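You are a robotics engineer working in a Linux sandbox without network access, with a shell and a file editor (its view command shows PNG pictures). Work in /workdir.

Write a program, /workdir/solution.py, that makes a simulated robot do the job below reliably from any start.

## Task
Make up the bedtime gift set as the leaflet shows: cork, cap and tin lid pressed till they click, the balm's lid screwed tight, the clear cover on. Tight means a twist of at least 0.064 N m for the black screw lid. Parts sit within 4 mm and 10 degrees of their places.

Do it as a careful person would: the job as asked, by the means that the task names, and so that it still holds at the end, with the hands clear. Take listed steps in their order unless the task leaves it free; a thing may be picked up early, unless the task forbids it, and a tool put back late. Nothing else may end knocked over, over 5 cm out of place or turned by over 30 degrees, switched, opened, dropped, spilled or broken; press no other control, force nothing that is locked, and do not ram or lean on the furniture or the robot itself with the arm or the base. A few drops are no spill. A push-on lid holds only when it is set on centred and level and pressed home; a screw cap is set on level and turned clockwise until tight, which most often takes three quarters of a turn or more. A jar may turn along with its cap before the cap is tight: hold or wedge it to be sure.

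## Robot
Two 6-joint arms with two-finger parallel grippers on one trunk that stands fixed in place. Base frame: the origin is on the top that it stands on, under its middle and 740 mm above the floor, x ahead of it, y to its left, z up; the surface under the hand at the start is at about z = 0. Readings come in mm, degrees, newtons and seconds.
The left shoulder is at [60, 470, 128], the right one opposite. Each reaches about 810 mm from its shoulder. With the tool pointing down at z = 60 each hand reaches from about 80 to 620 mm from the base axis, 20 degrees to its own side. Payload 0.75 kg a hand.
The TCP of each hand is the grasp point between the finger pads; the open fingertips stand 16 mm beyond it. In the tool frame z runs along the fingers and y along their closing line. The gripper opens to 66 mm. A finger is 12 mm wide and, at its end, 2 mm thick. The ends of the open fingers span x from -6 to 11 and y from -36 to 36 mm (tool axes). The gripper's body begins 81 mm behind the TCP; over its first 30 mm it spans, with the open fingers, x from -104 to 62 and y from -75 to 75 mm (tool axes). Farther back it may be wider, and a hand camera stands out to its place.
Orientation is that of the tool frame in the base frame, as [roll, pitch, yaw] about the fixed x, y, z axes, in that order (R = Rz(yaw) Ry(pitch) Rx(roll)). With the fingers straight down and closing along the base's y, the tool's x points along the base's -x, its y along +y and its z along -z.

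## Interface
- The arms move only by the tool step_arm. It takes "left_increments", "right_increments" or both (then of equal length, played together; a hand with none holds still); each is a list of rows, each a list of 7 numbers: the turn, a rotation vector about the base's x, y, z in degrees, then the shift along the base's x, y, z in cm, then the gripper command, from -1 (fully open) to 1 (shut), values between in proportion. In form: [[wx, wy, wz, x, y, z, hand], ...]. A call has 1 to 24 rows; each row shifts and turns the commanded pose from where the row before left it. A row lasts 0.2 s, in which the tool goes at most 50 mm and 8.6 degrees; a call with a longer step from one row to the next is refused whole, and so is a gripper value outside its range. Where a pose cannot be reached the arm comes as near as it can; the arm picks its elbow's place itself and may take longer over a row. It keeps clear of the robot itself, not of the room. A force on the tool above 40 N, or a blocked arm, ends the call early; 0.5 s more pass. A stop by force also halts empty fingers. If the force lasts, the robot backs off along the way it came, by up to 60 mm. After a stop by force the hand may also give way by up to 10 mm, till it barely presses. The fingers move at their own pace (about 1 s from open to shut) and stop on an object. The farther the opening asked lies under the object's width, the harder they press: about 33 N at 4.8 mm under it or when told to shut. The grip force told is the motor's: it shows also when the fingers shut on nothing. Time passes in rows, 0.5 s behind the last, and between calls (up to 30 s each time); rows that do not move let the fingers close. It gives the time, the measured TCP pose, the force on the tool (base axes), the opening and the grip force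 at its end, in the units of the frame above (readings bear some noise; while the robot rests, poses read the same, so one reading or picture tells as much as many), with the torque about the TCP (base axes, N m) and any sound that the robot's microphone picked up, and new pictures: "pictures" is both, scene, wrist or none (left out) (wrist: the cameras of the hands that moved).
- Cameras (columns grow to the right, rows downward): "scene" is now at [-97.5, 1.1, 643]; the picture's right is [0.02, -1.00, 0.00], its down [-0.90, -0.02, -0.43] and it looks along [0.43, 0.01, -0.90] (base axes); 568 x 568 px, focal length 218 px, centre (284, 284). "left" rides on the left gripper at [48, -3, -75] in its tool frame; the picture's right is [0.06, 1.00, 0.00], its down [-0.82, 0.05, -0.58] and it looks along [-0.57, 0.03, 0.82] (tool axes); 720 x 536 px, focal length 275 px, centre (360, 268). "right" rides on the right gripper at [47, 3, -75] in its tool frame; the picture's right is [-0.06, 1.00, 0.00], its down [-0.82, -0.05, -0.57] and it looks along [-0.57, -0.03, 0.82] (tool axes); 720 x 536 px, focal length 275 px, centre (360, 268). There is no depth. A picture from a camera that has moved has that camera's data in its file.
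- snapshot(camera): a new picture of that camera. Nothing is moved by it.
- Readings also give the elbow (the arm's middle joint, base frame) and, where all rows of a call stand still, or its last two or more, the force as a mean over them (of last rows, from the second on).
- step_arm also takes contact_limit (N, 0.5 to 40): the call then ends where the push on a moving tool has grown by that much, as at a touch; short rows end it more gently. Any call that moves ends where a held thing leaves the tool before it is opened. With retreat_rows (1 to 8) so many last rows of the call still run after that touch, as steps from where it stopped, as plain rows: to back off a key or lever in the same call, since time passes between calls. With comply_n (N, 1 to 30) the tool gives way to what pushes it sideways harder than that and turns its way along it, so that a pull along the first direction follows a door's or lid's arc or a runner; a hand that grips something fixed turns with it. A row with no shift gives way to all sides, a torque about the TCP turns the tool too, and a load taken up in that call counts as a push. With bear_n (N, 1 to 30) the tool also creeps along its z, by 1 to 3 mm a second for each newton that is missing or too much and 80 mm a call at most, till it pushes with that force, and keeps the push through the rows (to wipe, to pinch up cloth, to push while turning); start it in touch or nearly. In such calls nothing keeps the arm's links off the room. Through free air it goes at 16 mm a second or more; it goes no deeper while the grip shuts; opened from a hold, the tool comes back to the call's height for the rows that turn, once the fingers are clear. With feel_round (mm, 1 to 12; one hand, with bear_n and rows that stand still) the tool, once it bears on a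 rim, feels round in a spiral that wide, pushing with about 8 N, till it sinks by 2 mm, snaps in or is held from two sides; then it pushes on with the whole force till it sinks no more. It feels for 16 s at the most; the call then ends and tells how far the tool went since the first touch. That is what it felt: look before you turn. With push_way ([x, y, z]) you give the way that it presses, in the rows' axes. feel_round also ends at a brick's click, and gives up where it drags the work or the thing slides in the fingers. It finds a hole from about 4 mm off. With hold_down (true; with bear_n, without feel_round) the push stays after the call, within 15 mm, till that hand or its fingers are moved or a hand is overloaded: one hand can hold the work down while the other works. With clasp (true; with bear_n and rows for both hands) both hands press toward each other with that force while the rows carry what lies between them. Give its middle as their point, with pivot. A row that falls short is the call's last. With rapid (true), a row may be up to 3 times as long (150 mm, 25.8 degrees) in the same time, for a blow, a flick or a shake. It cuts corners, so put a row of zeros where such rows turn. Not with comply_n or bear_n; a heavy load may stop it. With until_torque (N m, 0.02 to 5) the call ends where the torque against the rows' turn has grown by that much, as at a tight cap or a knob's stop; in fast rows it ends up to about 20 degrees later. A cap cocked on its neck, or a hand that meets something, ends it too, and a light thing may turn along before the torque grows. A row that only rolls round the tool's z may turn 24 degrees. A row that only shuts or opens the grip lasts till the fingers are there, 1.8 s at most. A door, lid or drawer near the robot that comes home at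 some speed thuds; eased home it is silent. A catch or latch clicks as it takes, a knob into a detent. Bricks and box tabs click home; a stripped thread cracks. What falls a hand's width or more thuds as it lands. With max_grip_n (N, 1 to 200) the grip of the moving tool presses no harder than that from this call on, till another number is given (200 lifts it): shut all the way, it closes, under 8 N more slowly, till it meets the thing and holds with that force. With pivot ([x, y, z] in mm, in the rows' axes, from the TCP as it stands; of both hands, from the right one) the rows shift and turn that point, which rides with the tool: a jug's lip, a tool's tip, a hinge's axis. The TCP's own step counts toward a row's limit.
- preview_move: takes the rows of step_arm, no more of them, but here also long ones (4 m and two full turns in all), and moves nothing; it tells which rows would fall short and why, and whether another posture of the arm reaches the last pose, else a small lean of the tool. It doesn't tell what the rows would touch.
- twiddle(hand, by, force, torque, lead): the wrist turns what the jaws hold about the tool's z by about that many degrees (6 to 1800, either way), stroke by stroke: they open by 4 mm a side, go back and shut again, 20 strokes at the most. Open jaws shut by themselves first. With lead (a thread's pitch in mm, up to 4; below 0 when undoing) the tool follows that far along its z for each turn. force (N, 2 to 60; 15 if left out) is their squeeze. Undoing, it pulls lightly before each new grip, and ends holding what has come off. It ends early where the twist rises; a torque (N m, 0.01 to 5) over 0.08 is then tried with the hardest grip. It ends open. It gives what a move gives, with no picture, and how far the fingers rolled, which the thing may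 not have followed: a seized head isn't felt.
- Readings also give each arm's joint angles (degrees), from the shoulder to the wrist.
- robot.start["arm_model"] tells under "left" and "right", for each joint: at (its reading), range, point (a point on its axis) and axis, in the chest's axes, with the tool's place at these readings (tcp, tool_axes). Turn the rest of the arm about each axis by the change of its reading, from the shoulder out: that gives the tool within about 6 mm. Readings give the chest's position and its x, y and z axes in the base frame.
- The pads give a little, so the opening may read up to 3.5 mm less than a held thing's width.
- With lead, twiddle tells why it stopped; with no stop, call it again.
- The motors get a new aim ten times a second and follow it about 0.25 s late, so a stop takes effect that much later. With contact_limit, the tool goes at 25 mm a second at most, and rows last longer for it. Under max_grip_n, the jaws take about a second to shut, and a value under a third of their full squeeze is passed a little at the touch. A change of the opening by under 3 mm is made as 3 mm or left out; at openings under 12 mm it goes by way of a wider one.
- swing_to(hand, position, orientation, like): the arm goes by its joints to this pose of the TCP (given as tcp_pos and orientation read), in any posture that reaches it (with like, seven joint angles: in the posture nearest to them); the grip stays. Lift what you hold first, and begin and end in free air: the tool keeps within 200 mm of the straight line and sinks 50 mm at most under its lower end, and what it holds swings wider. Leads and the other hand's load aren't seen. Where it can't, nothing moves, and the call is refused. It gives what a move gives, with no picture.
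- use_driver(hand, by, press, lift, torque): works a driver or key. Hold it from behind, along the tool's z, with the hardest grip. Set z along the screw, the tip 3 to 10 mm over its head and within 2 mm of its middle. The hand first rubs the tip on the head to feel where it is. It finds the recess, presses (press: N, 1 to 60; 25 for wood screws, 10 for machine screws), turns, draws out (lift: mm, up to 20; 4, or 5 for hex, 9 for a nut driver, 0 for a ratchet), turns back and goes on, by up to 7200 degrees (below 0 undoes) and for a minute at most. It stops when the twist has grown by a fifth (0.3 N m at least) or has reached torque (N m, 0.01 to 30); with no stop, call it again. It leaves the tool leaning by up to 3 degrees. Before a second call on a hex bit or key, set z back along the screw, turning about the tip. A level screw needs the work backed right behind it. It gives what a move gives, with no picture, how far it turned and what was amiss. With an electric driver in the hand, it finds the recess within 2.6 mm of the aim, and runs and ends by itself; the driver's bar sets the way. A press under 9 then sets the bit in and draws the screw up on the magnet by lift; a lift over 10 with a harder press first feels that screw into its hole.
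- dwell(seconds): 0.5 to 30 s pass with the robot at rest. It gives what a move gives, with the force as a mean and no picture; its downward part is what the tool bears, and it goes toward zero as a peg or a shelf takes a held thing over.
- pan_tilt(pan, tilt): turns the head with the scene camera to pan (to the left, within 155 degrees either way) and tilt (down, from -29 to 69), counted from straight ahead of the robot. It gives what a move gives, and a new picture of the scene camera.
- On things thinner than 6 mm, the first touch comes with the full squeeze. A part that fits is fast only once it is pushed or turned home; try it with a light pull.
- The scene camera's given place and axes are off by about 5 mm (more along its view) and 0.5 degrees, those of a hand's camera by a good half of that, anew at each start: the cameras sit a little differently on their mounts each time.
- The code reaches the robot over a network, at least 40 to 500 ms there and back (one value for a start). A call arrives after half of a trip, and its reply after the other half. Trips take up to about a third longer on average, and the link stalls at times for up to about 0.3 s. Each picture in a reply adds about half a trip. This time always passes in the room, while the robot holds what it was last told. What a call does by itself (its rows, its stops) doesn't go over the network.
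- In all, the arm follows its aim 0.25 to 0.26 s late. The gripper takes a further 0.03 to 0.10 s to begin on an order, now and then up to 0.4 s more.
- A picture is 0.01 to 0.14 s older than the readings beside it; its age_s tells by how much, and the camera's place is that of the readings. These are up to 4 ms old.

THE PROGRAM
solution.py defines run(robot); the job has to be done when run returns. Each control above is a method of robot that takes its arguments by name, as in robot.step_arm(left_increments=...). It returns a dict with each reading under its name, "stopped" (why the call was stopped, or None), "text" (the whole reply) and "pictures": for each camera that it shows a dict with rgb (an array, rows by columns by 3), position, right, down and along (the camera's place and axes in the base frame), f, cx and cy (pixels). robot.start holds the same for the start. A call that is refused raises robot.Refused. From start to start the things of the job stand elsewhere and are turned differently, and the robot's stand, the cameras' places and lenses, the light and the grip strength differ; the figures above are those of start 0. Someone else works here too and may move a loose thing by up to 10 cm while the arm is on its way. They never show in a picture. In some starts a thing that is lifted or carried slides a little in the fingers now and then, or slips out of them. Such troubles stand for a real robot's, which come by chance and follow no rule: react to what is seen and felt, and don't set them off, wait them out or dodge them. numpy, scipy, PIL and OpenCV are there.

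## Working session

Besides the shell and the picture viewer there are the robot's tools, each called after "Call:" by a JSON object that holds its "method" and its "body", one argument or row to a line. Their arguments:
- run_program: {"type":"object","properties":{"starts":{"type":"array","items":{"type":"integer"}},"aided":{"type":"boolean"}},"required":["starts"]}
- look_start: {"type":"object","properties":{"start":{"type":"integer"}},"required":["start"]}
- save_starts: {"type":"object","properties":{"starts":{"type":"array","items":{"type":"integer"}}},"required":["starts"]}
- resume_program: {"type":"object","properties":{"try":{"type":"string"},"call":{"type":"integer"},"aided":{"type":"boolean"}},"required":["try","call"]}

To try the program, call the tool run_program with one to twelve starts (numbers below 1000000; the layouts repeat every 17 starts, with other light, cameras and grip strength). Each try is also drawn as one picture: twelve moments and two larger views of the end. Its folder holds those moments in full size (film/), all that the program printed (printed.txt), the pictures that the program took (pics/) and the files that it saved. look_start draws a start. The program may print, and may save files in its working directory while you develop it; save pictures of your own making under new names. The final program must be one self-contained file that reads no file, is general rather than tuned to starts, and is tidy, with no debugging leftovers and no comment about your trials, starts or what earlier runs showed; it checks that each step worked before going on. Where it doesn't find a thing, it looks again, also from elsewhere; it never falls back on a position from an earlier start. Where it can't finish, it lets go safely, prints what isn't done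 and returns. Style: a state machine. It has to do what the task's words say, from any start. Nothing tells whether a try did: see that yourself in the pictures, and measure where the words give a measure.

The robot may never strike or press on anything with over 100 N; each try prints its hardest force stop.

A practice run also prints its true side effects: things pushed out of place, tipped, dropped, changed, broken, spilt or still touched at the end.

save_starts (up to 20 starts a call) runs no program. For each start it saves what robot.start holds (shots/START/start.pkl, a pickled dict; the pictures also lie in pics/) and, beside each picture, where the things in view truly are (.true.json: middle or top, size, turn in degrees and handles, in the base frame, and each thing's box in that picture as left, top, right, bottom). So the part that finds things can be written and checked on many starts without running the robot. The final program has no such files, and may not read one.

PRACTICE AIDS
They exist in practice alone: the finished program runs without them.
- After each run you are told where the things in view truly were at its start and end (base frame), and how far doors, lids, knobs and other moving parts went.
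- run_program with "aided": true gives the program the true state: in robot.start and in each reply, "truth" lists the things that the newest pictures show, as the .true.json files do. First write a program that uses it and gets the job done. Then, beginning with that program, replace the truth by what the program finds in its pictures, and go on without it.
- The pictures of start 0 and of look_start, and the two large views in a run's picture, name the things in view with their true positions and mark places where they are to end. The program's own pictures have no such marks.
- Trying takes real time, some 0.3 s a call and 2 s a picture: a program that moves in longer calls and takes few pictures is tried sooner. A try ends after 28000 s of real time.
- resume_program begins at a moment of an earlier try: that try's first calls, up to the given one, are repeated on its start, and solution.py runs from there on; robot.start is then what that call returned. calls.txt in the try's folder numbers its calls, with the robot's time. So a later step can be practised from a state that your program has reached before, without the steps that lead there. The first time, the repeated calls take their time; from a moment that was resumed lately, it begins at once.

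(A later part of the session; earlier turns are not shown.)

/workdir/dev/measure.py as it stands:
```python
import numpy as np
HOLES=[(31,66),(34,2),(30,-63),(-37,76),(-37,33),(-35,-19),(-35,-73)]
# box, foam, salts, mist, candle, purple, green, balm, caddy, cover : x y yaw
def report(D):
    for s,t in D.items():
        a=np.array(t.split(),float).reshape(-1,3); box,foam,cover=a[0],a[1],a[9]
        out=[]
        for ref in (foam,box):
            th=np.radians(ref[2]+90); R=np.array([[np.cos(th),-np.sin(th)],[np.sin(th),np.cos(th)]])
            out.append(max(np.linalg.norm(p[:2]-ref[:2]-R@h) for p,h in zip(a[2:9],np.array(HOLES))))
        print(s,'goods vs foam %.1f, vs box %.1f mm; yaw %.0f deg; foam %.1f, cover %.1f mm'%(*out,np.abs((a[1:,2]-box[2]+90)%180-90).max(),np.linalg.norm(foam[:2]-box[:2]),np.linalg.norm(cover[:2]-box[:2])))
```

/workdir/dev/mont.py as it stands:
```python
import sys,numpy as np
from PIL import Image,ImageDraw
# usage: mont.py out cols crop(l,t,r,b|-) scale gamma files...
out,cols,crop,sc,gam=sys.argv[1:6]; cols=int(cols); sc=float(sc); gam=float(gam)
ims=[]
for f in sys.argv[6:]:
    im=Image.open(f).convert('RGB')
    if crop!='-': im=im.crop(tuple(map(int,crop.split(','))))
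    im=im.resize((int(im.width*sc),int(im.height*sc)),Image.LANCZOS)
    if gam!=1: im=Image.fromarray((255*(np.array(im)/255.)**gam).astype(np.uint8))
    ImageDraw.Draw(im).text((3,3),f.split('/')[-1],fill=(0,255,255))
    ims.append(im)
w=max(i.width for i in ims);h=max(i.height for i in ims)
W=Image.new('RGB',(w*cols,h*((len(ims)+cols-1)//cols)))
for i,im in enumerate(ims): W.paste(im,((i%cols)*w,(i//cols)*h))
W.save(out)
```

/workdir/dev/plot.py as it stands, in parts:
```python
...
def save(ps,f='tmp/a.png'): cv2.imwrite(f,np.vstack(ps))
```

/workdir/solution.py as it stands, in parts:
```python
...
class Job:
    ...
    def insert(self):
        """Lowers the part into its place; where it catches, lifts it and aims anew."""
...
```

View /workdir/tmp/m200.png

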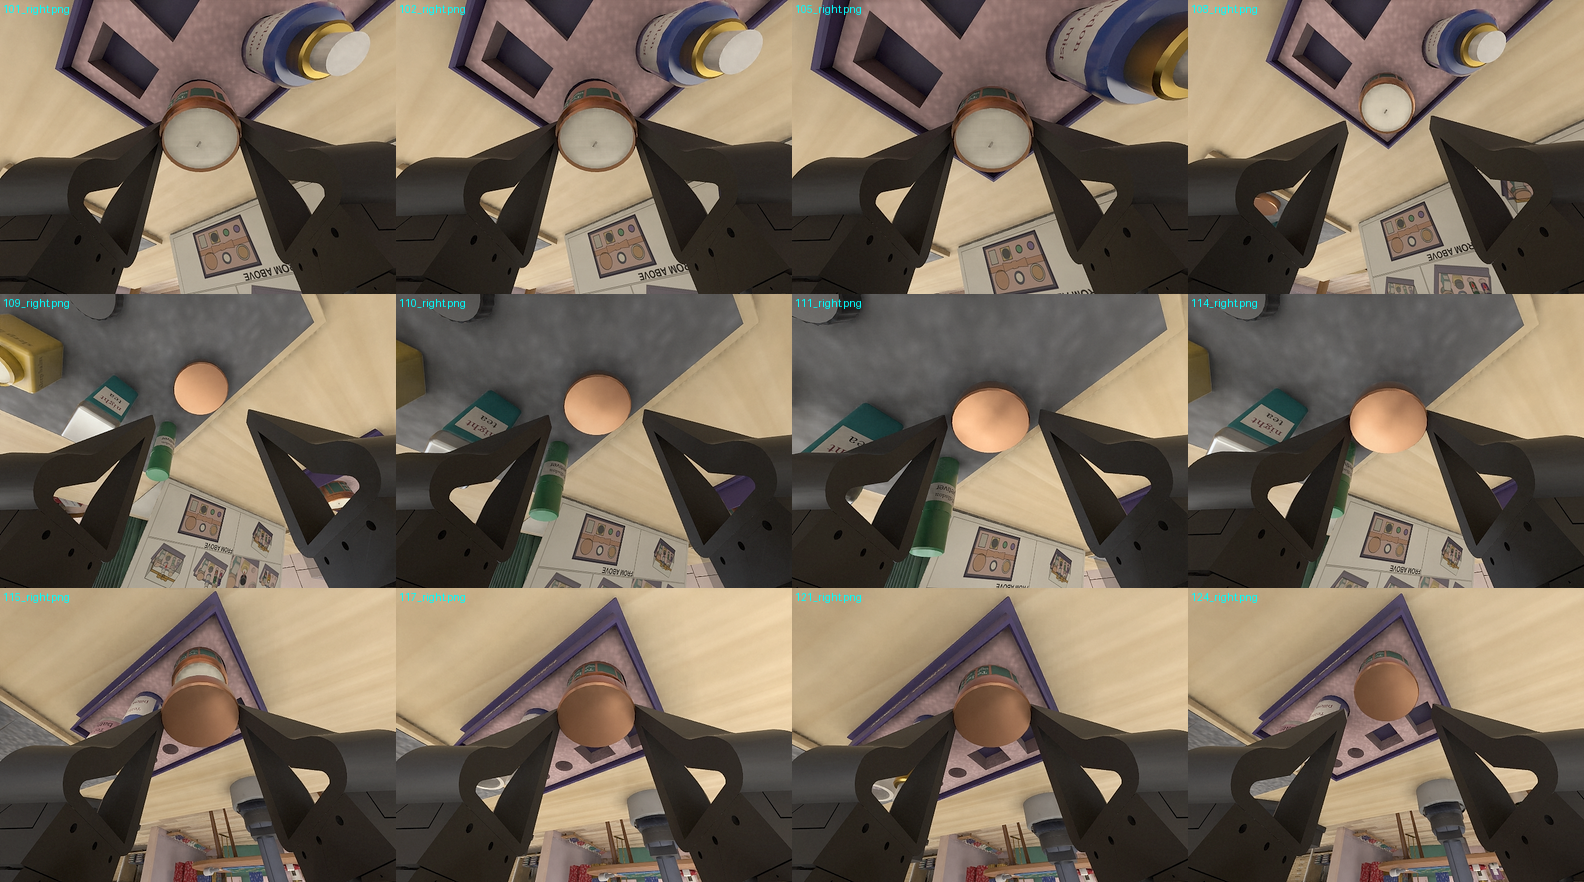

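```bash
cd /workdir; sed -n 1,60p solution.py; grep -n "open(\|truth\|pickle\|#D\|import " solution.py; grep -n -i "start [0-9]\|trial\|earlier run\|run 0" solution.py
```

```text
"""Makes up the bedtime gift set.

Every thing is known by its shape. The shapes' outlines are matched to the edges in the cameras'
pictures, and one Kalman filter estimates the things' poses along with the errors of the arms and of
the cameras. The state machine Job takes the leaflet's steps in their order:

    survey -> choose -> approach -> grasp -> carry -> insert -> release -> inspect -> choose ... finish

A push-on lid goes from inspect to press. The screw lid goes from insert to screw, and by way of
regrip back to screw till it is tight. A part that has fallen over, or is in the way of one that has,
goes from grasp to set_aside. A state that fails its check leads to recover.

Lengths are in mm. Poses are 4 x 4 matrices; a small move is a shift and a rotation vector.
"""
from contextlib import suppress
from functools import lru_cache
from itertools import product

import cv2
import numpy as np
from scipy.spatial import ConvexHull
from scipy.spatial.transform import Rotation


# ---------------------------------------------------------------- geometry

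def rot(w):
    """Rotation matrix of a rotation vector (radians)."""
    return cv2.Rodrigues(np.asarray(w, float))[0]


def rotvec(R):
    return Rotation.from_matrix(R).as_rotvec()


def skew(v):
    return np.array([[0, -v[2], v[1]], [v[2], 0, -v[0]], [-v[1], v[0], 0]])


def frame(R=None, p=(0, 0, 0)):
    T = np.eye(4)
    if R is not None:
        T[:3, :3] = R
    T[:3, 3] = p
    return T


def inv(T):
    return frame(T[:3, :3].T, -T[:3, :3].T @ T[:3, 3])


def shift(x, y, z):
    return frame(None, (x, y, z))


def turn(axis, degrees):
    return frame(rot(np.eye(3)["xyz".index(axis)] * np.radians(degrees)))


def apply(T, points):
15:from contextlib import suppress
16:from functools import lru_cache
17:from itertools import product
19:import cv2
20:import numpy as np
21:from scipy.spatial import ConvexHull
22:from scipy.spatial.transform import Rotation
```

```bash
cd /workdir; python3 dev/mont.py tmp/m200.png 4 - 0.55 0.8 $(for n in 060 062 063 066 067 072 074 076 077 078 084 089; do echo runs/047_start200/pics/${n}_right.png; done)
```

```text
(no output)
```

View /workdir/tmp/m200.png

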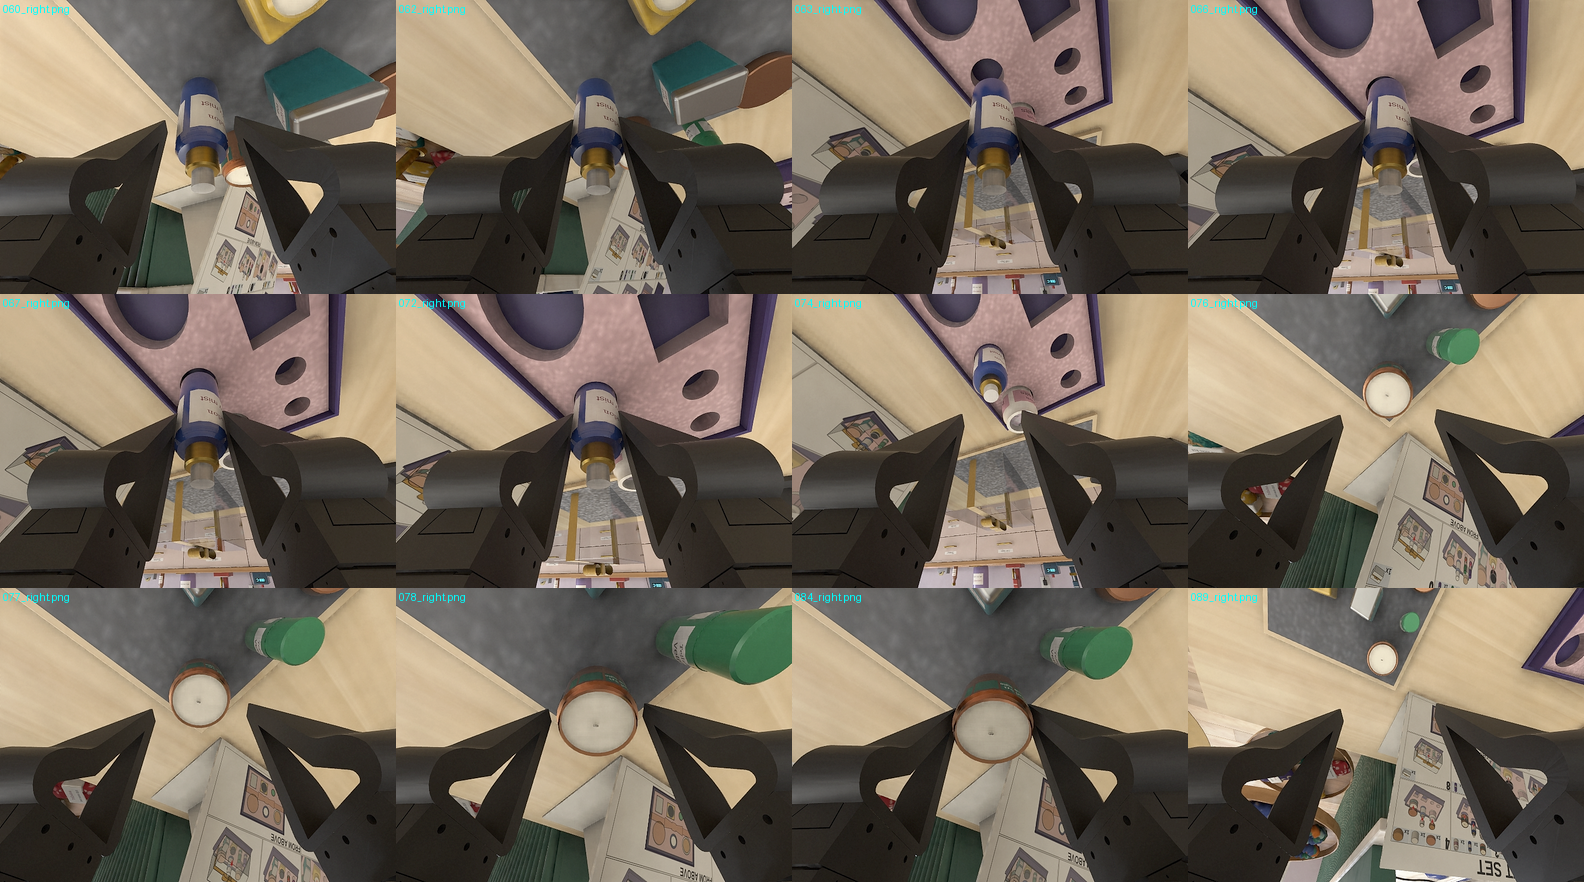

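Call:
{"method": "run_program", "body": {
  "starts": [201,202,203,204,205,206,207,208,209,210,211,212]
}}

```text
start 201: the program ran to its end; ended at 741 s after 274 calls; force stops 0; side effects: none; picture: runs/048_start201/film.png
truly, at the start (base frame, mm): purple gift box base middle [259.0, -85.0, 17.0], turned -87.0 degrees; pink foam insert middle [219.0, 280.0, 22.0], turned -102.0 degrees; bath salts jar middle [416.0, -475.0, 44.0], turned -97.0 degrees; pillow mist bottle middle [427.0, -391.0, 57.0], turned -97.0 degrees; travel candle tin middle [432.0, -311.0, 36.0], turned -97.0 degrees; purple roll-on oil middle [282.0, -463.0, 47.0], turned -97.0 degrees; green roll-on oil middle [369.0, -293.0, 47.0], turned -97.0 degrees; square balm jar middle [355.0, -422.0, 35.0], turned -89.0 degrees; teal tea caddy middle [361.0, -355.0, 42.0], turned -103.0 degrees; clear gift cover middle [383.0, 245.0, 73.0], turned -102.0 degrees; cork stopper middle [218.0, -450.0, 22.0], turned 83.0 degrees; white spray cap middle [232.0, -336.0, 25.0], turned 83.0 degrees; copper tin lid middle [304.0, -289.0, 18.0], turned 83.0 degrees; black screw lid middle [286.0, -388.0, 19.0], turned 83.0 degrees; gift packaging board middle [305.0, 262.0, 6.0], turned -102.0 degrees; gift goods board middle [328.0, -378.0, 6.0], turned -97.0 degrees
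truly, at the end (base frame, mm): purple gift box base middle [254.0, -88.0, 17.0], turned -92.0 degrees; pink foam insert middle [254.0, -89.0, 16.0], turned -92.0 degrees; bath salts jar middle [287.0, -24.0, 38.0], turned -92.0 degrees; pillow mist bottle middle [288.0, -88.0, 51.0], turned -91.0 degrees; travel candle tin middle [282.0, -152.0, 30.0], turned -91.0 degrees; purple roll-on oil middle [220.0, -11.0, 41.0], turned -92.0 degrees; green roll-on oil middle [218.0, -54.0, 41.0], turned -91.0 degrees; square balm jar middle [218.0, -107.0, 29.0], turned -94.0 degrees; teal tea caddy middle [217.0, -160.0, 36.0], turned -92.0 degrees; clear gift cover middle [252.0, -89.0, 67.0], turned -92.0 degrees; cork stopper middle [287.0, -24.0, 73.0], turned 134.0 degrees; white spray cap middle [288.0, -88.0, 88.0], turned 104.0 degrees; copper tin lid middle [282.0, -152.0, 52.0], turned 43.0 degrees; black screw lid middle [218.0, -107.0, 49.0], turned -64.0 degrees; gift goods board middle [328.0, -378.0, 6.0], turned -97.0 degrees; gift packaging board middle [305.0, 262.0, 6.0], turned -102.0 degrees
The gift set is made up.

start 202: the program ran to its end; ended at 828 s after 279 calls; force stops 0; side effects: none; picture: runs/048_start202/film.png
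truly, at the start (base frame, mm): purple gift box base middle [248.0, -80.0, 17.0], turned -107.0 degrees; pink foam insert middle [232.0, 236.0, 22.0], turned -89.0 degrees; bath salts jar middle [428.0, -475.0, 44.0], turned -91.0 degrees; pillow mist bottle middle [431.0, -390.0, 57.0], turned -91.0 degrees; travel candle tin middle [428.0, -310.0, 36.0], turned -91.0 degrees; purple roll-on oil middle [293.0, -476.0, 47.0], turned -91.0 degrees; green roll-on oil middle [363.0, -298.0, 47.0], turned -91.0 degrees; square balm jar middle [362.0, -428.0, 35.0], turned -83.0 degrees; teal tea caddy middle [361.0, -361.0, 42.0], turned -97.0 degrees; clear gift cover middle [400.0, 240.0, 73.0], turned -89.0 degrees; cork stopper middle [229.0, -470.0, 22.0], turned 89.0 degrees; white spray cap middle [231.0, -355.0, 25.0], turned 89.0 degrees; copper tin lid middle [298.0, -301.0, 18.0], turned 89.0 degrees; black screw lid middle [290.0, -401.0, 19.0], turned 89.0 degrees; gift packaging board middle [320.0, 238.0, 6.0], turned -89.0 degrees; gift goods board middle [331.0, -387.0, 6.0], turned -91.0 degrees
truly, at the end (base frame, mm): purple gift box base middle [247.0, -80.0, 17.0], turned -103.0 degrees; pink foam insert middle [246.0, -79.0, 16.0], turned -103.0 degrees; bath salts jar middle [291.0, -22.0, 38.0], turned -103.0 degrees; pillow mist bottle middle [279.0, -85.0, 51.0], turned -102.0 degrees; travel candle tin middle [261.0, -148.0, 30.0], turned -102.0 degrees; purple roll-on oil middle [226.0, 4.0, 41.0], turned -101.0 degrees; green roll-on oil middle [217.0, -38.0, 41.0], turned -103.0 degrees; square balm jar middle [207.0, -89.0, 29.0], turned -103.0 degrees; teal tea caddy middle [195.0, -142.0, 36.0], turned -103.0 degrees; clear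 gift cover middle [248.0, -81.0, 67.0], turned -103.0 degrees; cork stopper middle [291.0, -22.0, 73.0], turned 152.0 degrees; white spray cap middle [279.0, -85.0, 88.0], turned 126.0 degrees; copper tin lid middle [261.0, -148.0, 52.0], turned 87.0 degrees; black screw lid middle [207.0, -89.0, 49.0], turned -27.0 degrees; gift goods board middle [331.0, -387.0, 6.0], turned -91.0 degrees; gift packaging board middle [320.0, 238.0, 6.0], turned -89.0 degrees
The gift set is made up.

start 203: the program ran to its end; ended at 734 s after 275 calls; force stops 0; side effects: none; picture: runs/048_start203/film.png
truly, at the start (base frame, mm): purple gift box base middle [316.0, -60.0, 17.0], turned -67.0 degrees; pink foam insert middle [232.0, 265.0, 22.0], turned -89.0 degrees; bath salts jar middle [432.0, -476.0, 44.0], turned -94.0 degrees; pillow mist bottle middle [438.0, -391.0, 57.0], turned -94.0 degrees; travel candle tin middle [439.0, -311.0, 36.0], turned -94.0 degrees; purple roll-on oil middle [297.0, -472.0, 47.0], turned -94.0 degrees; green roll-on oil middle [374.0, -296.0, 47.0], turned -94.0 degrees; square balm jar middle [368.0, -426.0, 35.0], turned -86.0 degrees; teal tea caddy middle [370.0, -359.0, 42.0], turned -99.0 degrees; clear gift cover middle [400.0, 268.0, 73.0], turned -89.0 degrees; cork stopper middle [233.0, -462.0, 22.0], turned 86.0 degrees; white spray cap middle [241.0, -347.0, 25.0], turned 86.0 degrees; copper tin lid middle [309.0, -297.0, 18.0], turned 86.0 degrees; black screw lid middle [297.0, -396.0, 19.0], turned 86.0 degrees; gift packaging board middle [320.0, 266.0, 6.0], turned -89.0 degrees; gift set leaflet middle [600.0, -30.0, 133.0], turned -90.0 degrees
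truly, at the end (base frame, mm): purple gift box base middle [311.0, -61.0, 17.0], turned -69.0 degrees; pink foam insert middle [311.0, -61.0, 16.0], turned -69.0 degrees; bath salts jar middle [316.0, 12.0, 38.0], turned -69.0 degrees; pillow mist bottle middle [343.0, -47.0, 51.0], turned -67.0 degrees; travel candle tin middle [362.0, -109.0, 30.0], turned -68.0 degrees; purple roll-on oil middle [249.0, -3.0, 41.0], turned -69.0 degrees; green roll-on oil middle [265.0, -43.0, 41.0], turned -68.0 degrees; square balm jar middle [284.0, -91.0, 29.0], turned -70.0 degrees; teal tea caddy middle [304.0, -141.0, 36.0], turned -69.0 degrees; clear gift cover middle [312.0, -60.0, 67.0], turned -69.0 degrees; cork stopper middle [316.0, 12.0, 73.0], turned 98.0 degrees; white spray cap middle [343.0, -47.0, 88.0], turned 114.0 degrees; copper tin lid middle [362.0, -109.0, 52.0], turned 106.0 degrees; black screw lid middle [284.0, -91.0, 49.0], turned -26.0 degrees; gift goods board middle [338.0, -384.0, 6.0], turned -94.0 degrees; gift packaging board middle [320.0, 266.0, 6.0], turned -89.0 degrees
The gift set is made up.

start 204: the program ran to its end; ended at 701 s after 272 calls; force stops 0; side effects: none; picture: runs/048_start204/film.png
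truly, at the start (base frame, mm): purple gift box base middle [304.0, -73.0, 17.0], turned -82.0 degrees; pink foam insert middle [242.0, 388.0, 22.0], turned -108.0 degrees; bath salts jar middle [410.0, -458.0, 44.0], turned -99.0 degrees; pillow mist bottle middle [424.0, -374.0, 57.0], turned -99.0 degrees; travel candle tin middle [432.0, -294.0, 36.0], turned -99.0 degrees; purple roll-on oil middle [276.0, -440.0, 47.0], turned -99.0 degrees; green roll-on oil middle [369.0, -273.0, 47.0], turned -99.0 degrees; square balm jar middle [350.0, -402.0, 35.0], turned -91.0 degrees; teal tea caddy middle [359.0, -336.0, 42.0], turned -105.0 degrees; clear gift cover middle [401.0, 334.0, 73.0], turned -108.0 degrees; cork stopper middle [213.0, -425.0, 22.0], turned 81.0 degrees; white spray cap middle [231.0, -311.0, 25.0], turned 81.0 degrees; copper tin lid middle [304.0, -268.0, 18.0], turned 81.0 degrees; black screw lid middle [283.0, -366.0, 19.0], turned 81.0 degrees; gift goods board middle [325.0, -357.0, 6.0], turned -99.0 degrees; gift set leaflet middle [604.0, -32.0, 133.0], turned -90.0 degrees
truly, at the end (base frame, mm): purple gift box base middle [298.0, -77.0, 17.0], turned -84.0 degrees; pink foam insert middle [297.0, -77.0, 16.0], turned -84.0 degrees; bath salts jar middle [321.0, -8.0, 38.0], turned -84.0 degrees; pillow mist bottle middle [331.0, -71.0, 51.0], turned -83.0 degrees; travel candle tin middle [333.0, -137.0, 30.0], turned -82.0 degrees; purple roll-on oil middle [252.0, -5.0, 41.0], turned -88.0 degrees; green roll-on oil middle [258.0, -48.0, 41.0], turned -84.0 degrees; square balm jar middle [264.0, -99.0, 29.0], turned -83.0 degrees; teal tea caddy middle [270.0, -154.0, 36.0], turned -84.0 degrees; clear gift cover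 middle [296.0, -78.0, 67.0], turned -84.0 degrees; cork stopper middle [321.0, -8.0, 73.0], turned 83.0 degrees; white spray cap middle [331.0, -71.0, 88.0], turned 95.0 degrees; copper tin lid middle [333.0, -137.0, 52.0], turned 126.0 degrees; black screw lid middle [264.0, -99.0, 49.0], turned -68.0 degrees; gift goods board middle [325.0, -357.0, 6.0], turned -99.0 degrees; gift packaging board middle [325.0, 360.0, 6.0], turned -108.0 degrees
The gift set is made up.

start 205: the program ran to its end; ended at 859 s after 314 calls; force stops 0; side effects: none; picture: runs/048_start205/film.png
truly, at the start (base frame, mm): purple gift box base middle [303.0, 38.0, 17.0], turned -108.0 degrees; pink foam insert middle [237.0, 341.0, 22.0], turned -96.0 degrees; bath salts jar middle [433.0, -424.0, 44.0], turned -83.0 degrees; pillow mist bottle middle [423.0, -339.0, 57.0], turned -83.0 degrees; travel candle tin middle [409.0, -260.0, 36.0], turned -83.0 degrees; purple roll-on oil middle [300.0, -445.0, 47.0], turned -83.0 degrees; green roll-on oil middle [343.0, -258.0, 47.0], turned -83.0 degrees; square balm jar middle [361.0, -387.0, 35.0], turned -75.0 degrees; teal tea caddy middle [351.0, -321.0, 42.0], turned -89.0 degrees; clear gift cover middle [405.0, 324.0, 73.0], turned -96.0 degrees; cork stopper middle [235.0, -447.0, 22.0], turned 97.0 degrees; white spray cap middle [221.0, -333.0, 25.0], turned 97.0 degrees; copper tin lid middle [279.0, -271.0, 18.0], turned 97.0 degrees; black screw lid middle [286.0, -371.0, 19.0], turned 97.0 degrees; gift goods board middle [324.0, -351.0, 6.0], turned -83.0 degrees; gift set leaflet middle [593.0, -53.0, 133.0], turned -90.0 degrees
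truly, at the end (base frame, mm): purple gift box base middle [304.0, 39.0, 17.0], turned -108.0 degrees; pink foam insert middle [304.0, 39.0, 16.0], turned -108.0 degrees; bath salts jar middle [354.0, 92.0, 38.0], turned -108.0 degrees; pillow mist bottle middle [338.0, 30.0, 51.0], turned -107.0 degrees; travel candle tin middle [314.0, -31.0, 30.0], turned -108.0 degrees; purple roll-on oil middle [291.0, 124.0, 41.0], turned -108.0 degrees; green roll-on oil middle [279.0, 82.0, 41.0], turned -107.0 degrees; square balm jar middle [265.0, 31.0, 29.0], turned -109.0 degrees; teal tea caddy middle [248.0, -20.0, 36.0], turned -108.0 degrees; clear gift cover middle [302.0, 39.0, 67.0], turned 72.0 degrees; cork stopper middle [354.0, 92.0, 73.0], turned -26.0 degrees; white spray cap middle [338.0, 30.0, 88.0], turned 120.0 degrees; copper tin lid middle [314.0, -31.0, 52.0], turned 103.0 degrees; black screw lid middle [265.0, 31.0, 49.0], turned -20.0 degrees; gift goods board middle [324.0, -351.0, 6.0], turned -83.0 degrees; gift packaging board middle [325.0, 332.0, 6.0], turned -96.0 degrees
regrip: the fingers do not get round the screw lid
carry: the left arm stopped: stopped in row 4 (left hand): the held thing left the tool; the commanded pose is now the measured one
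The gift set is made up.

start 206: the program ran to its end; ended at 795 s after 276 calls; force stops 0; side effects: none; picture: runs/048_start206/film.png
truly, at the start (base frame, mm): purple gift box base middle [291.0, -63.0, 17.0], turned -96.0 degrees; pink foam insert middle [235.0, 236.0, 22.0], turned -90.0 degrees; bath salts jar middle [443.0, -425.0, 44.0], turned -84.0 degrees; pillow mist bottle middle [435.0, -340.0, 57.0], turned -84.0 degrees; travel candle tin middle [422.0, -261.0, 36.0], turned -84.0 degrees; purple roll-on oil middle [309.0, -444.0, 47.0], turned -84.0 degrees; green roll-on oil middle [356.0, -258.0, 47.0], turned -84.0 degrees; square balm jar middle [371.0, -387.0, 35.0], turned -76.0 degrees; teal tea caddy middle [362.0, -321.0, 42.0], turned -90.0 degrees; clear gift cover middle [403.0, 236.0, 73.0], turned -90.0 degrees; cork stopper middle [244.0, -445.0, 22.0], turned 96.0 degrees; white spray cap middle [233.0, -331.0, 25.0], turned 96.0 degrees; copper tin lid middle [292.0, -269.0, 18.0], turned 96.0 degrees; black screw lid middle [297.0, -369.0, 19.0], turned 96.0 degrees; gift goods board middle [335.0, -350.0, 6.0], turned -84.0 degrees; gift packaging board middle [323.0, 236.0, 6.0], turned -90.0 degrees
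truly, at the end (base frame, mm): purple gift box base middle [287.0, -63.0, 17.0], turned -96.0 degrees; pink foam insert middle [287.0, -63.0, 16.0], turned -96.0 degrees; bath salts jar middle [326.0, -2.0, 38.0], turned -96.0 degrees; pillow mist bottle middle [321.0, -64.0, 51.0], turned -97.0 degrees; travel candle tin middle [311.0, -129.0, 30.0], turned -96.0 degrees; purple roll-on oil middle [259.0, 16.0, 41.0], turned -96.0 degrees; green roll-on oil middle [255.0, -26.0, 41.0], turned -96.0 degrees; square balm jar middle [251.0, -79.0, 29.0], turned -96.0 degrees; teal tea caddy middle [244.0, -132.0, 36.0], turned -96.0 degrees; clear gift cover middle [287.0, -63.0, 67.0], turned -96.0 degrees; cork stopper middle [326.0, -2.0, 73.0], turned 173.0 degrees; white spray cap middle [321.0, -64.0, 88.0], turned 115.0 degrees; copper tin lid middle [311.0, -129.0, 52.0], turned -156.0 degrees; black screw lid middle [251.0, -79.0, 49.0], turned -21.0 degrees; gift goods board middle [335.0, -350.0, 6.0], turned -84.0 degrees; gift packaging board middle [323.0, 236.0, 6.0], turned -90.0 degrees
The gift set is made up.

start 207: the program ran to its end; ended at 746 s after 287 calls; force stops 0; side effects: none; picture: runs/048_start207/film.png
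truly, at the start (base frame, mm): purple gift box base middle [294.0, -63.0, 17.0], turned -69.0 degrees; pink foam insert middle [201.0, 244.0, 22.0], turned -87.0 degrees; bath salts jar middle [429.0, -433.0, 44.0], turned -87.0 degrees; pillow mist bottle middle [425.0, -348.0, 57.0], turned -87.0 degrees; travel candle tin middle [417.0, -269.0, 36.0], turned -87.0 degrees; purple roll-on oil middle [294.0, -444.0, 47.0], turned -87.0 degrees; green roll-on oil middle [351.0, -262.0, 47.0], turned -87.0 degrees; square balm jar middle [359.0, -391.0, 35.0], turned -79.0 degrees; teal tea caddy middle [354.0, -325.0, 42.0], turned -93.0 degrees; clear gift cover middle [369.0, 254.0, 73.0], turned -87.0 degrees; cork stopper middle [229.0, -442.0, 22.0], turned 93.0 degrees; white spray cap middle [224.0, -327.0, 25.0], turned 93.0 degrees; copper tin lid middle [286.0, -270.0, 18.0], turned 93.0 degrees; black screw lid middle [286.0, -370.0, 19.0], turned 93.0 degrees; gift packaging board middle [289.0, 249.0, 6.0], turned -87.0 degrees; gift goods board middle [325.0, -353.0, 6.0], turned -87.0 degrees
truly, at the end (base frame, mm): purple gift box base middle [290.0, -67.0, 17.0], turned -72.0 degrees; pink foam insert middle [289.0, -67.0, 16.0], turned -72.0 degrees; bath salts jar middle [299.0, 5.0, 38.0], turned -72.0 degrees; pillow mist bottle middle [321.0, -55.0, 51.0], turned -73.0 degrees; travel candle tin middle [337.0, -118.0, 30.0], turned -72.0 degrees; purple roll-on oil middle [230.0, -6.0, 41.0], turned -73.0 degrees; green roll-on oil middle [243.0, -46.0, 41.0], turned -73.0 degrees; square balm jar middle [261.0, -96.0, 29.0], turned -75.0 degrees; teal tea caddy middle [278.0, -147.0, 36.0], turned -72.0 degrees; clear gift cover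 middle [290.0, -68.0, 67.0], turned -73.0 degrees; cork stopper middle [299.0, 5.0, 73.0], turned 154.0 degrees; white spray cap middle [321.0, -55.0, 88.0], turned 109.0 degrees; copper tin lid middle [337.0, -118.0, 52.0], turned 108.0 degrees; black screw lid middle [261.0, -96.0, 49.0], turned -76.0 degrees; gift goods board middle [325.0, -353.0, 6.0], turned -87.0 degrees; gift packaging board middle [289.0, 249.0, 6.0], turned -87.0 degrees
The gift set is made up.

start 208: the program ran to its end; ended at 805 s after 282 calls; force stops 0; side effects: none; picture: runs/048_start208/film.png
truly, at the start (base frame, mm): purple gift box base middle [317.0, 28.0, 17.0], turned -95.0 degrees; pink foam insert middle [275.0, 328.0, 22.0], turned -92.0 degrees; bath salts jar middle [431.0, -456.0, 44.0], turned -95.0 degrees; pillow mist bottle middle [438.0, -371.0, 57.0], turned -95.0 degrees; travel candle tin middle [440.0, -291.0, 36.0], turned -95.0 degrees; purple roll-on oil middle [296.0, -449.0, 47.0], turned -95.0 degrees; green roll-on oil middle [376.0, -275.0, 47.0], turned -95.0 degrees; square balm jar middle [367.0, -405.0, 35.0], turned -87.0 degrees; teal tea caddy middle [370.0, -338.0, 42.0], turned -100.0 degrees; clear gift cover middle [443.0, 323.0, 73.0], turned -92.0 degrees; cork stopper middle [231.0, -439.0, 22.0], turned 85.0 degrees; white spray cap middle [241.0, -324.0, 25.0], turned 85.0 degrees; copper tin lid middle [310.0, -275.0, 18.0], turned 85.0 degrees; black screw lid middle [297.0, -374.0, 19.0], turned 85.0 degrees; gift set leaflet middle [600.0, -30.0, 133.0], turned -90.0 degrees; gift packaging board middle [363.0, 326.0, 6.0], turned -92.0 degrees
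truly, at the end (base frame, mm): purple gift box base middle [314.0, 30.0, 17.0], turned -97.0 degrees; pink foam insert middle [314.0, 31.0, 16.0], turned -97.0 degrees; bath salts jar middle [353.0, 92.0, 38.0], turned -98.0 degrees; pillow mist bottle middle [347.0, 28.0, 51.0], turned -97.0 degrees; travel candle tin middle [336.0, -36.0, 30.0], turned -99.0 degrees; purple roll-on oil middle [287.0, 111.0, 41.0], turned -97.0 degrees; green roll-on oil middle [283.0, 68.0, 41.0], turned -98.0 degrees; square balm jar middle [277.0, 16.0, 29.0], turned -99.0 degrees; teal tea caddy middle [270.0, -38.0, 36.0], turned -97.0 degrees; clear gift cover middle [314.0, 30.0, 67.0], turned -97.0 degrees; cork stopper middle [353.0, 92.0, 73.0], turned -143.0 degrees; white spray cap middle [347.0, 28.0, 88.0], turned 98.0 degrees; copper tin lid middle [336.0, -36.0, 52.0], turned 128.0 degrees; black screw lid middle [277.0, 16.0, 49.0], turned -65.0 degrees; gift packaging board middle [363.0, 326.0, 6.0], turned -92.0 degrees; gift goods board middle [338.0, -363.0, 6.0], turned -95.0 degrees
The gift set is made up.

start 209: the program ran to its end; ended at 755 s after 286 calls; force stops 0; side effects: none; picture: runs/048_start209/film.png
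truly, at the start (base frame, mm): purple gift box base middle [284.0, -62.0, 17.0], turned -71.0 degrees; pink foam insert middle [220.0, 294.0, 22.0], turned -103.0 degrees; bath salts jar middle [439.0, -451.0, 44.0], turned -90.0 degrees; pillow mist bottle middle [440.0, -366.0, 57.0], turned -90.0 degrees; travel candle tin middle [435.0, -286.0, 36.0], turned -90.0 degrees; purple roll-on oil middle [304.0, -456.0, 47.0], turned -90.0 degrees; green roll-on oil middle [370.0, -276.0, 47.0], turned -90.0 degrees; square balm jar middle [372.0, -406.0, 35.0], turned -82.0 degrees; teal tea caddy middle [370.0, -339.0, 42.0], turned -96.0 degrees; clear gift cover middle [384.0, 256.0, 73.0], turned -103.0 degrees; cork stopper middle [239.0, -451.0, 22.0], turned 90.0 degrees; white spray cap middle [240.0, -336.0, 25.0], turned 90.0 degrees; copper tin lid middle [305.0, -281.0, 18.0], turned 90.0 degrees; black screw lid middle [300.0, -381.0, 19.0], turned 90.0 degrees; gift packaging board middle [306.0, 274.0, 6.0], turned -103.0 degrees; gift set leaflet middle [600.0, -30.0, 133.0], turned -90.0 degrees
truly, at the end (base frame, mm): purple gift box base middle [280.0, -65.0, 17.0], turned -76.0 degrees; pink foam insert middle [280.0, -65.0, 16.0], turned -76.0 degrees; bath salts jar middle [293.0, 6.0, 38.0], turned -77.0 degrees; pillow mist bottle middle [312.0, -55.0, 51.0], turned -72.0 degrees; travel candle tin middle [324.0, -119.0, 30.0], turned -76.0 degrees; purple roll-on oil middle [227.0, 0.0, 41.0], turned -74.0 degrees; green roll-on oil middle [237.0, -43.0, 41.0], turned -76.0 degrees; square balm jar middle [251.0, -92.0, 29.0], turned -79.0 degrees; teal tea caddy middle [263.0, -145.0, 36.0], turned -76.0 degrees; clear gift cover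 middle [280.0, -65.0, 67.0], turned -76.0 degrees; cork stopper middle [293.0, 6.0, 73.0], turned 104.0 degrees; white spray cap middle [312.0, -55.0, 88.0], turned 115.0 degrees; copper tin lid middle [324.0, -119.0, 52.0], turned 121.0 degrees; black screw lid middle [251.0, -92.0, 49.0], turned -34.0 degrees; gift goods board middle [340.0, -366.0, 6.0], turned -90.0 degrees; gift packaging board middle [306.0, 274.0, 6.0], turned -103.0 degrees
The gift set is made up.

start 210: the program ran to its end; ended at 744 s after 284 calls; force stops 0; side effects: none; picture: runs/048_start210/film.png
truly, at the start (base frame, mm): purple gift box base middle [305.0, -43.0, 17.0], turned -96.0 degrees; pink foam insert middle [223.0, 301.0, 22.0], turned -99.0 degrees; bath salts jar middle [445.0, -454.0, 44.0], turned -86.0 degrees; pillow mist bottle middle [440.0, -370.0, 57.0], turned -86.0 degrees; travel candle tin middle [429.0, -290.0, 36.0], turned -86.0 degrees; purple roll-on oil middle [311.0, -468.0, 47.0], turned -86.0 degrees; green roll-on oil middle [364.0, -284.0, 47.0], turned -86.0 degrees; square balm jar middle [374.0, -414.0, 35.0], turned -78.0 degrees; teal tea caddy middle [368.0, -347.0, 42.0], turned -92.0 degrees; clear gift cover middle [389.0, 275.0, 73.0], turned -99.0 degrees; cork stopper middle [246.0, -468.0, 22.0], turned 94.0 degrees; white spray cap middle [238.0, -353.0, 25.0], turned 94.0 degrees; copper tin lid middle [299.0, -294.0, 18.0], turned 94.0 degrees; black screw lid middle [301.0, -394.0, 19.0], turned 94.0 degrees; gift goods board middle [340.0, -376.0, 6.0], turned -86.0 degrees; gift set leaflet middle [600.0, -30.0, 133.0], turned -90.0 degrees
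truly, at the end (base frame, mm): purple gift box base middle [304.0, -42.0, 17.0], turned -96.0 degrees; pink foam insert middle [304.0, -42.0, 16.0], turned -97.0 degrees; bath salts jar middle [343.0, 19.0, 38.0], turned -97.0 degrees; pillow mist bottle middle [339.0, -44.0, 51.0], turned -96.0 degrees; travel candle tin middle [327.0, -109.0, 30.0], turned -96.0 degrees; purple roll-on oil middle [277.0, 38.0, 41.0], turned -93.0 degrees; green roll-on oil middle [272.0, -6.0, 41.0], turned -96.0 degrees; square balm jar middle [267.0, -57.0, 29.0], turned -98.0 degrees; teal tea caddy middle [262.0, -111.0, 36.0], turned -97.0 degrees; clear gift cover middle [302.0, -42.0, 67.0], turned -96.0 degrees; cork stopper middle [343.0, 19.0, 73.0], turned 143.0 degrees; white spray cap middle [339.0, -44.0, 88.0], turned 116.0 degrees; copper tin lid middle [327.0, -109.0, 52.0], turned 113.0 degrees; black screw lid middle [267.0, -57.0, 49.0], turned -25.0 degrees; gift goods board middle [340.0, -376.0, 6.0], turned -86.0 degrees; gift packaging board middle [310.0, 287.0, 6.0], turned -99.0 degrees
The gift set is made up.

start 211: the program ran to its end; ended at 758 s after 278 calls; force stops 0; side effects: none; picture: runs/048_start211/film.png
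truly, at the start (base frame, mm): purple gift box base middle [261.0, -52.0, 17.0], turned -74.0 degrees; pink foam insert middle [208.0, 261.0, 22.0], turned -85.0 degrees; bath salts jar middle [418.0, -461.0, 44.0], turned -91.0 degrees; pillow mist bottle middle [419.0, -376.0, 57.0], turned -91.0 degrees; travel candle tin middle [415.0, -295.0, 36.0], turned -91.0 degrees; purple roll-on oil middle [283.0, -464.0, 47.0], turned -91.0 degrees; green roll-on oil middle [351.0, -285.0, 47.0], turned -91.0 degrees; square balm jar middle [351.0, -415.0, 35.0], turned -83.0 degrees; teal tea caddy middle [350.0, -348.0, 42.0], turned -96.0 degrees; clear gift cover middle [375.0, 275.0, 73.0], turned -85.0 degrees; cork stopper middle [218.0, -458.0, 22.0], turned 89.0 degrees; white spray cap middle [220.0, -343.0, 25.0], turned 89.0 degrees; copper tin lid middle [286.0, -289.0, 18.0], turned 89.0 degrees; black screw lid middle [279.0, -389.0, 19.0], turned 89.0 degrees; gift goods board middle [319.0, -374.0, 6.0], turned -91.0 degrees; gift set leaflet middle [592.0, -16.0, 133.0], turned -88.0 degrees
truly, at the end (base frame, mm): purple gift box base middle [255.0, -55.0, 17.0], turned -75.0 degrees; pink foam insert middle [255.0, -55.0, 16.0], turned -75.0 degrees; bath salts jar middle [269.0, 17.0, 38.0], turned -75.0 degrees; pillow mist bottle middle [287.0, -44.0, 51.0], turned -75.0 degrees; travel candle tin middle [300.0, -109.0, 30.0], turned -75.0 degrees; purple roll-on oil middle [199.0, 9.0, 41.0], turned -75.0 degrees; green roll-on oil middle [210.0, -32.0, 41.0], turned -81.0 degrees; square balm jar middle [226.0, -82.0, 29.0], turned -77.0 degrees; teal tea caddy middle [239.0, -134.0, 36.0], turned -76.0 degrees; clear gift cover middle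 [257.0, -55.0, 67.0], turned -75.0 degrees; cork stopper middle [269.0, 17.0, 73.0], turned 150.0 degrees; white spray cap middle [287.0, -44.0, 88.0], turned 103.0 degrees; copper tin lid middle [300.0, -109.0, 52.0], turned -164.0 degrees; black screw lid middle [226.0, -82.0, 49.0], turned -33.0 degrees; gift goods board middle [319.0, -374.0, 6.0], turned -91.0 degrees; gift packaging board middle [295.0, 268.0, 6.0], turned -85.0 degrees
The gift set is made up.

start 212: the program ran to its end; ended at 767 s after 287 calls; force stops 0; side effects: none; picture: runs/048_start212/film.png
truly, at the start (base frame, mm): purple gift box base middle [248.0, -59.0, 17.0], turned -72.0 degrees; pink foam insert middle [219.0, 283.0, 22.0], turned -100.0 degrees; bath salts jar middle [448.0, -472.0, 44.0], turned -90.0 degrees; pillow mist bottle middle [449.0, -387.0, 57.0], turned -90.0 degrees; travel candle tin middle [444.0, -307.0, 36.0], turned -90.0 degrees; purple roll-on oil middle [313.0, -476.0, 47.0], turned -90.0 degrees; green roll-on oil middle [379.0, -297.0, 47.0], turned -90.0 degrees; square balm jar middle [381.0, -427.0, 35.0], turned -82.0 degrees; teal tea caddy middle [379.0, -360.0, 42.0], turned -96.0 degrees; clear gift cover middle [385.0, 253.0, 73.0], turned -100.0 degrees; cork stopper middle [248.0, -471.0, 22.0], turned 90.0 degrees; white spray cap middle [249.0, -356.0, 25.0], turned 90.0 degrees; copper tin lid middle [314.0, -301.0, 18.0], turned 90.0 degrees; black screw lid middle [309.0, -401.0, 19.0], turned 90.0 degrees; gift set leaflet middle [600.0, -30.0, 133.0], turned -90.0 degrees; gift goods board middle [349.0, -386.0, 6.0], turned -90.0 degrees
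truly, at the end (base frame, mm): purple gift box base middle [246.0, -61.0, 17.0], turned -73.0 degrees; pink foam insert middle [246.0, -62.0, 16.0], turned -73.0 degrees; bath salts jar middle [256.0, 11.0, 38.0], turned -73.0 degrees; pillow mist bottle middle [278.0, -51.0, 51.0], turned -72.0 degrees; travel candle tin middle [294.0, -114.0, 30.0], turned -73.0 degrees; purple roll-on oil middle [188.0, 1.0, 41.0], turned -73.0 degrees; green roll-on oil middle [201.0, -40.0, 41.0], turned -73.0 degrees; square balm jar middle [218.0, -90.0, 29.0], turned -76.0 degrees; teal tea caddy middle [233.0, -142.0, 36.0], turned -74.0 degrees; clear gift cover middle [248.0, -62.0, 67.0], turned -73.0 degrees; cork stopper middle [256.0, 11.0, 73.0], turned 124.0 degrees; white spray cap middle [278.0, -51.0, 88.0], turned 126.0 degrees; copper tin lid middle [294.0, -114.0, 52.0], turned 152.0 degrees; black screw lid middle [218.0, -90.0, 49.0], turned -31.0 degrees; gift goods board middle [349.0, -386.0, 6.0], turned -90.0 degrees; gift packaging board middle [306.0, 267.0, 6.0], turned -100.0 degrees
The gift set is made up.
```

```bash
cd /workdir
cat > tmp/m48.py <<'E'
import sys; sys.path.insert(0,'dev')
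from measure import report
report({
201:"254 -88 -92 254 -89 -92 287 -24 -92 288 -88 -91 282 -152 -91 220 -11 -92 218 -54 -91 218 -107 -94 217 -160 -92 252 -89 -92",
202:"247 -80 -103 246 -79 -103 291 -22 -103 279 -85 -102 261 -148 -102 226 4 -101 217 -38 -103 207 -89 -103 195 -142 -103 248 -81 -103",
203:"311 -61 -69 311 -61 -69 316 12 -69 343 -47 -67 362 -109 -68 249 -3 -69 265 -43 -68 284 -91 -70 304 -141 -69 312 -60 -69",
204:"298 -77 -84 297 -77 -84 321 -8 -84 331 -71 -83 333 -137 -82 252 -5 -88 258 -48 -84 264 -99 -83 270 -154 -84 296 -78 -84",
205:"304 39 -108 304 39 -108 354 92 -108 338 30 -107 314 -31 -108 291 124 -108 279 82 -107 265 31 -109 248 -20 -108 302 39 72",
206:"287 -63 -96 287 -63 -96 326 -2 -96 321 -64 -97 311 -129 -96 259 16 -96 255 -26 -96 251 -79 -96 244 -132 -96 287 -63 -96",
207:"290 -67 -72 289 -67 -72 299 5 -72 321 -55 -73 337 -118 -72 230 -6 -73 243 -46 -73 261 -96 -75 278 -147 -72 290 -68 -73",
208:"314 30 -97 314 31 -97 353 92 -98 347 28 -97 336 -36 -99 287 111 -97 283 68 -98 277 16 -99 270 -38 -97 314 30 -97",
209:"280 -65 -76 280 -65 -76 293 6 -77 312 -55 -72 324 -119 -76 227 0 -74 237 -43 -76 251 -92 -79 263 -145 -76 280 -65 -76",
210:"304 -42 -96 304 -42 -97 343 19 -97 339 -44 -96 327 -109 -96 277 38 -93 272 -6 -96 267 -57 -98 262 -111 -97 302 -42 -96",
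211:"255 -55 -75 255 -55 -75 269 17 -75 287 -44 -75 300 -109 -75 199 9 -75 210 -32 -81 226 -82 -77 239 -134 -76 257 -55 -75",
212:"246 -61 -73 246 -62 -73 256 11 -73 278 -51 -72 294 -114 -73 188 1 -73 201 -40 -73 218 -90 -76 233 -142 -74 248 -62 -73",
})
E
python3 tmp/m48.py; cmp solution.py runs/048_start212/solution.py && echo "solution.py is the version that was run"
python3 - <<'E'
from PIL import Image, ImageDraw
import glob
ims=[]
for s in range(201,213):
    f=sorted(glob.glob(f'runs/048_start{s}/film/*'))[-1]
    im=Image.open(f).convert('RGB')
    c=im.crop((190,120,450,280)).resize((520,320),Image.LANCZOS)
    ImageDraw.Draw(c).text((3,3),str(s),fill=(0,255,255))
    ims.append(c)
W=Image.new('RGB',(520*3,320*4))
for i,im in enumerate(ims): W.paste(im,((i%3)*520,(i//3)*320))
W.save('tmp/ends48.png')
E
python3 dev/mont.py tmp/m205.png 4 - 0.55 0.8 $(ls runs/048_start205/pics/*_left.png | tail -16)
```

```text
201 goods vs foam 1.0, vs box 1.3 mm; yaw 2 deg; foam 1.0, cover 2.2 mm
202 goods vs foam 1.2, vs box 2.6 mm; yaw 2 deg; foam 1.4, cover 1.4 mm
203 goods vs foam 1.2, vs box 1.2 mm; yaw 2 deg; foam 0.0, cover 1.4 mm
204 goods vs foam 1.2, vs box 1.5 mm; yaw 4 deg; foam 1.0, cover 2.2 mm
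205 goods vs foam 1.8, vs box 1.8 mm; yaw 1 deg; foam 0.0, cover 2.0 mm
206 goods vs foam 1.9, vs box 1.9 mm; yaw 1 deg; foam 0.0, cover 0.0 mm
207 goods vs foam 1.2, vs box 1.9 mm; yaw 3 deg; foam 1.0, cover 1.0 mm
208 goods vs foam 1.7, vs box 1.9 mm; yaw 2 deg; foam 1.0, cover 0.0 mm
209 goods vs foam 1.4, vs box 1.4 mm; yaw 4 deg; foam 0.0, cover 0.0 mm
210 goods vs foam 1.8, vs box 1.9 mm; yaw 3 deg; foam 0.0, cover 2.0 mm
211 goods vs foam 1.2, vs box 1.2 mm; yaw 6 deg; foam 0.0, cover 2.0 mm
212 goods vs foam 1.3, vs box 1.9 mm; yaw 3 deg; foam 1.0, cover 2.2 mm
solution.py is the version that was run
```

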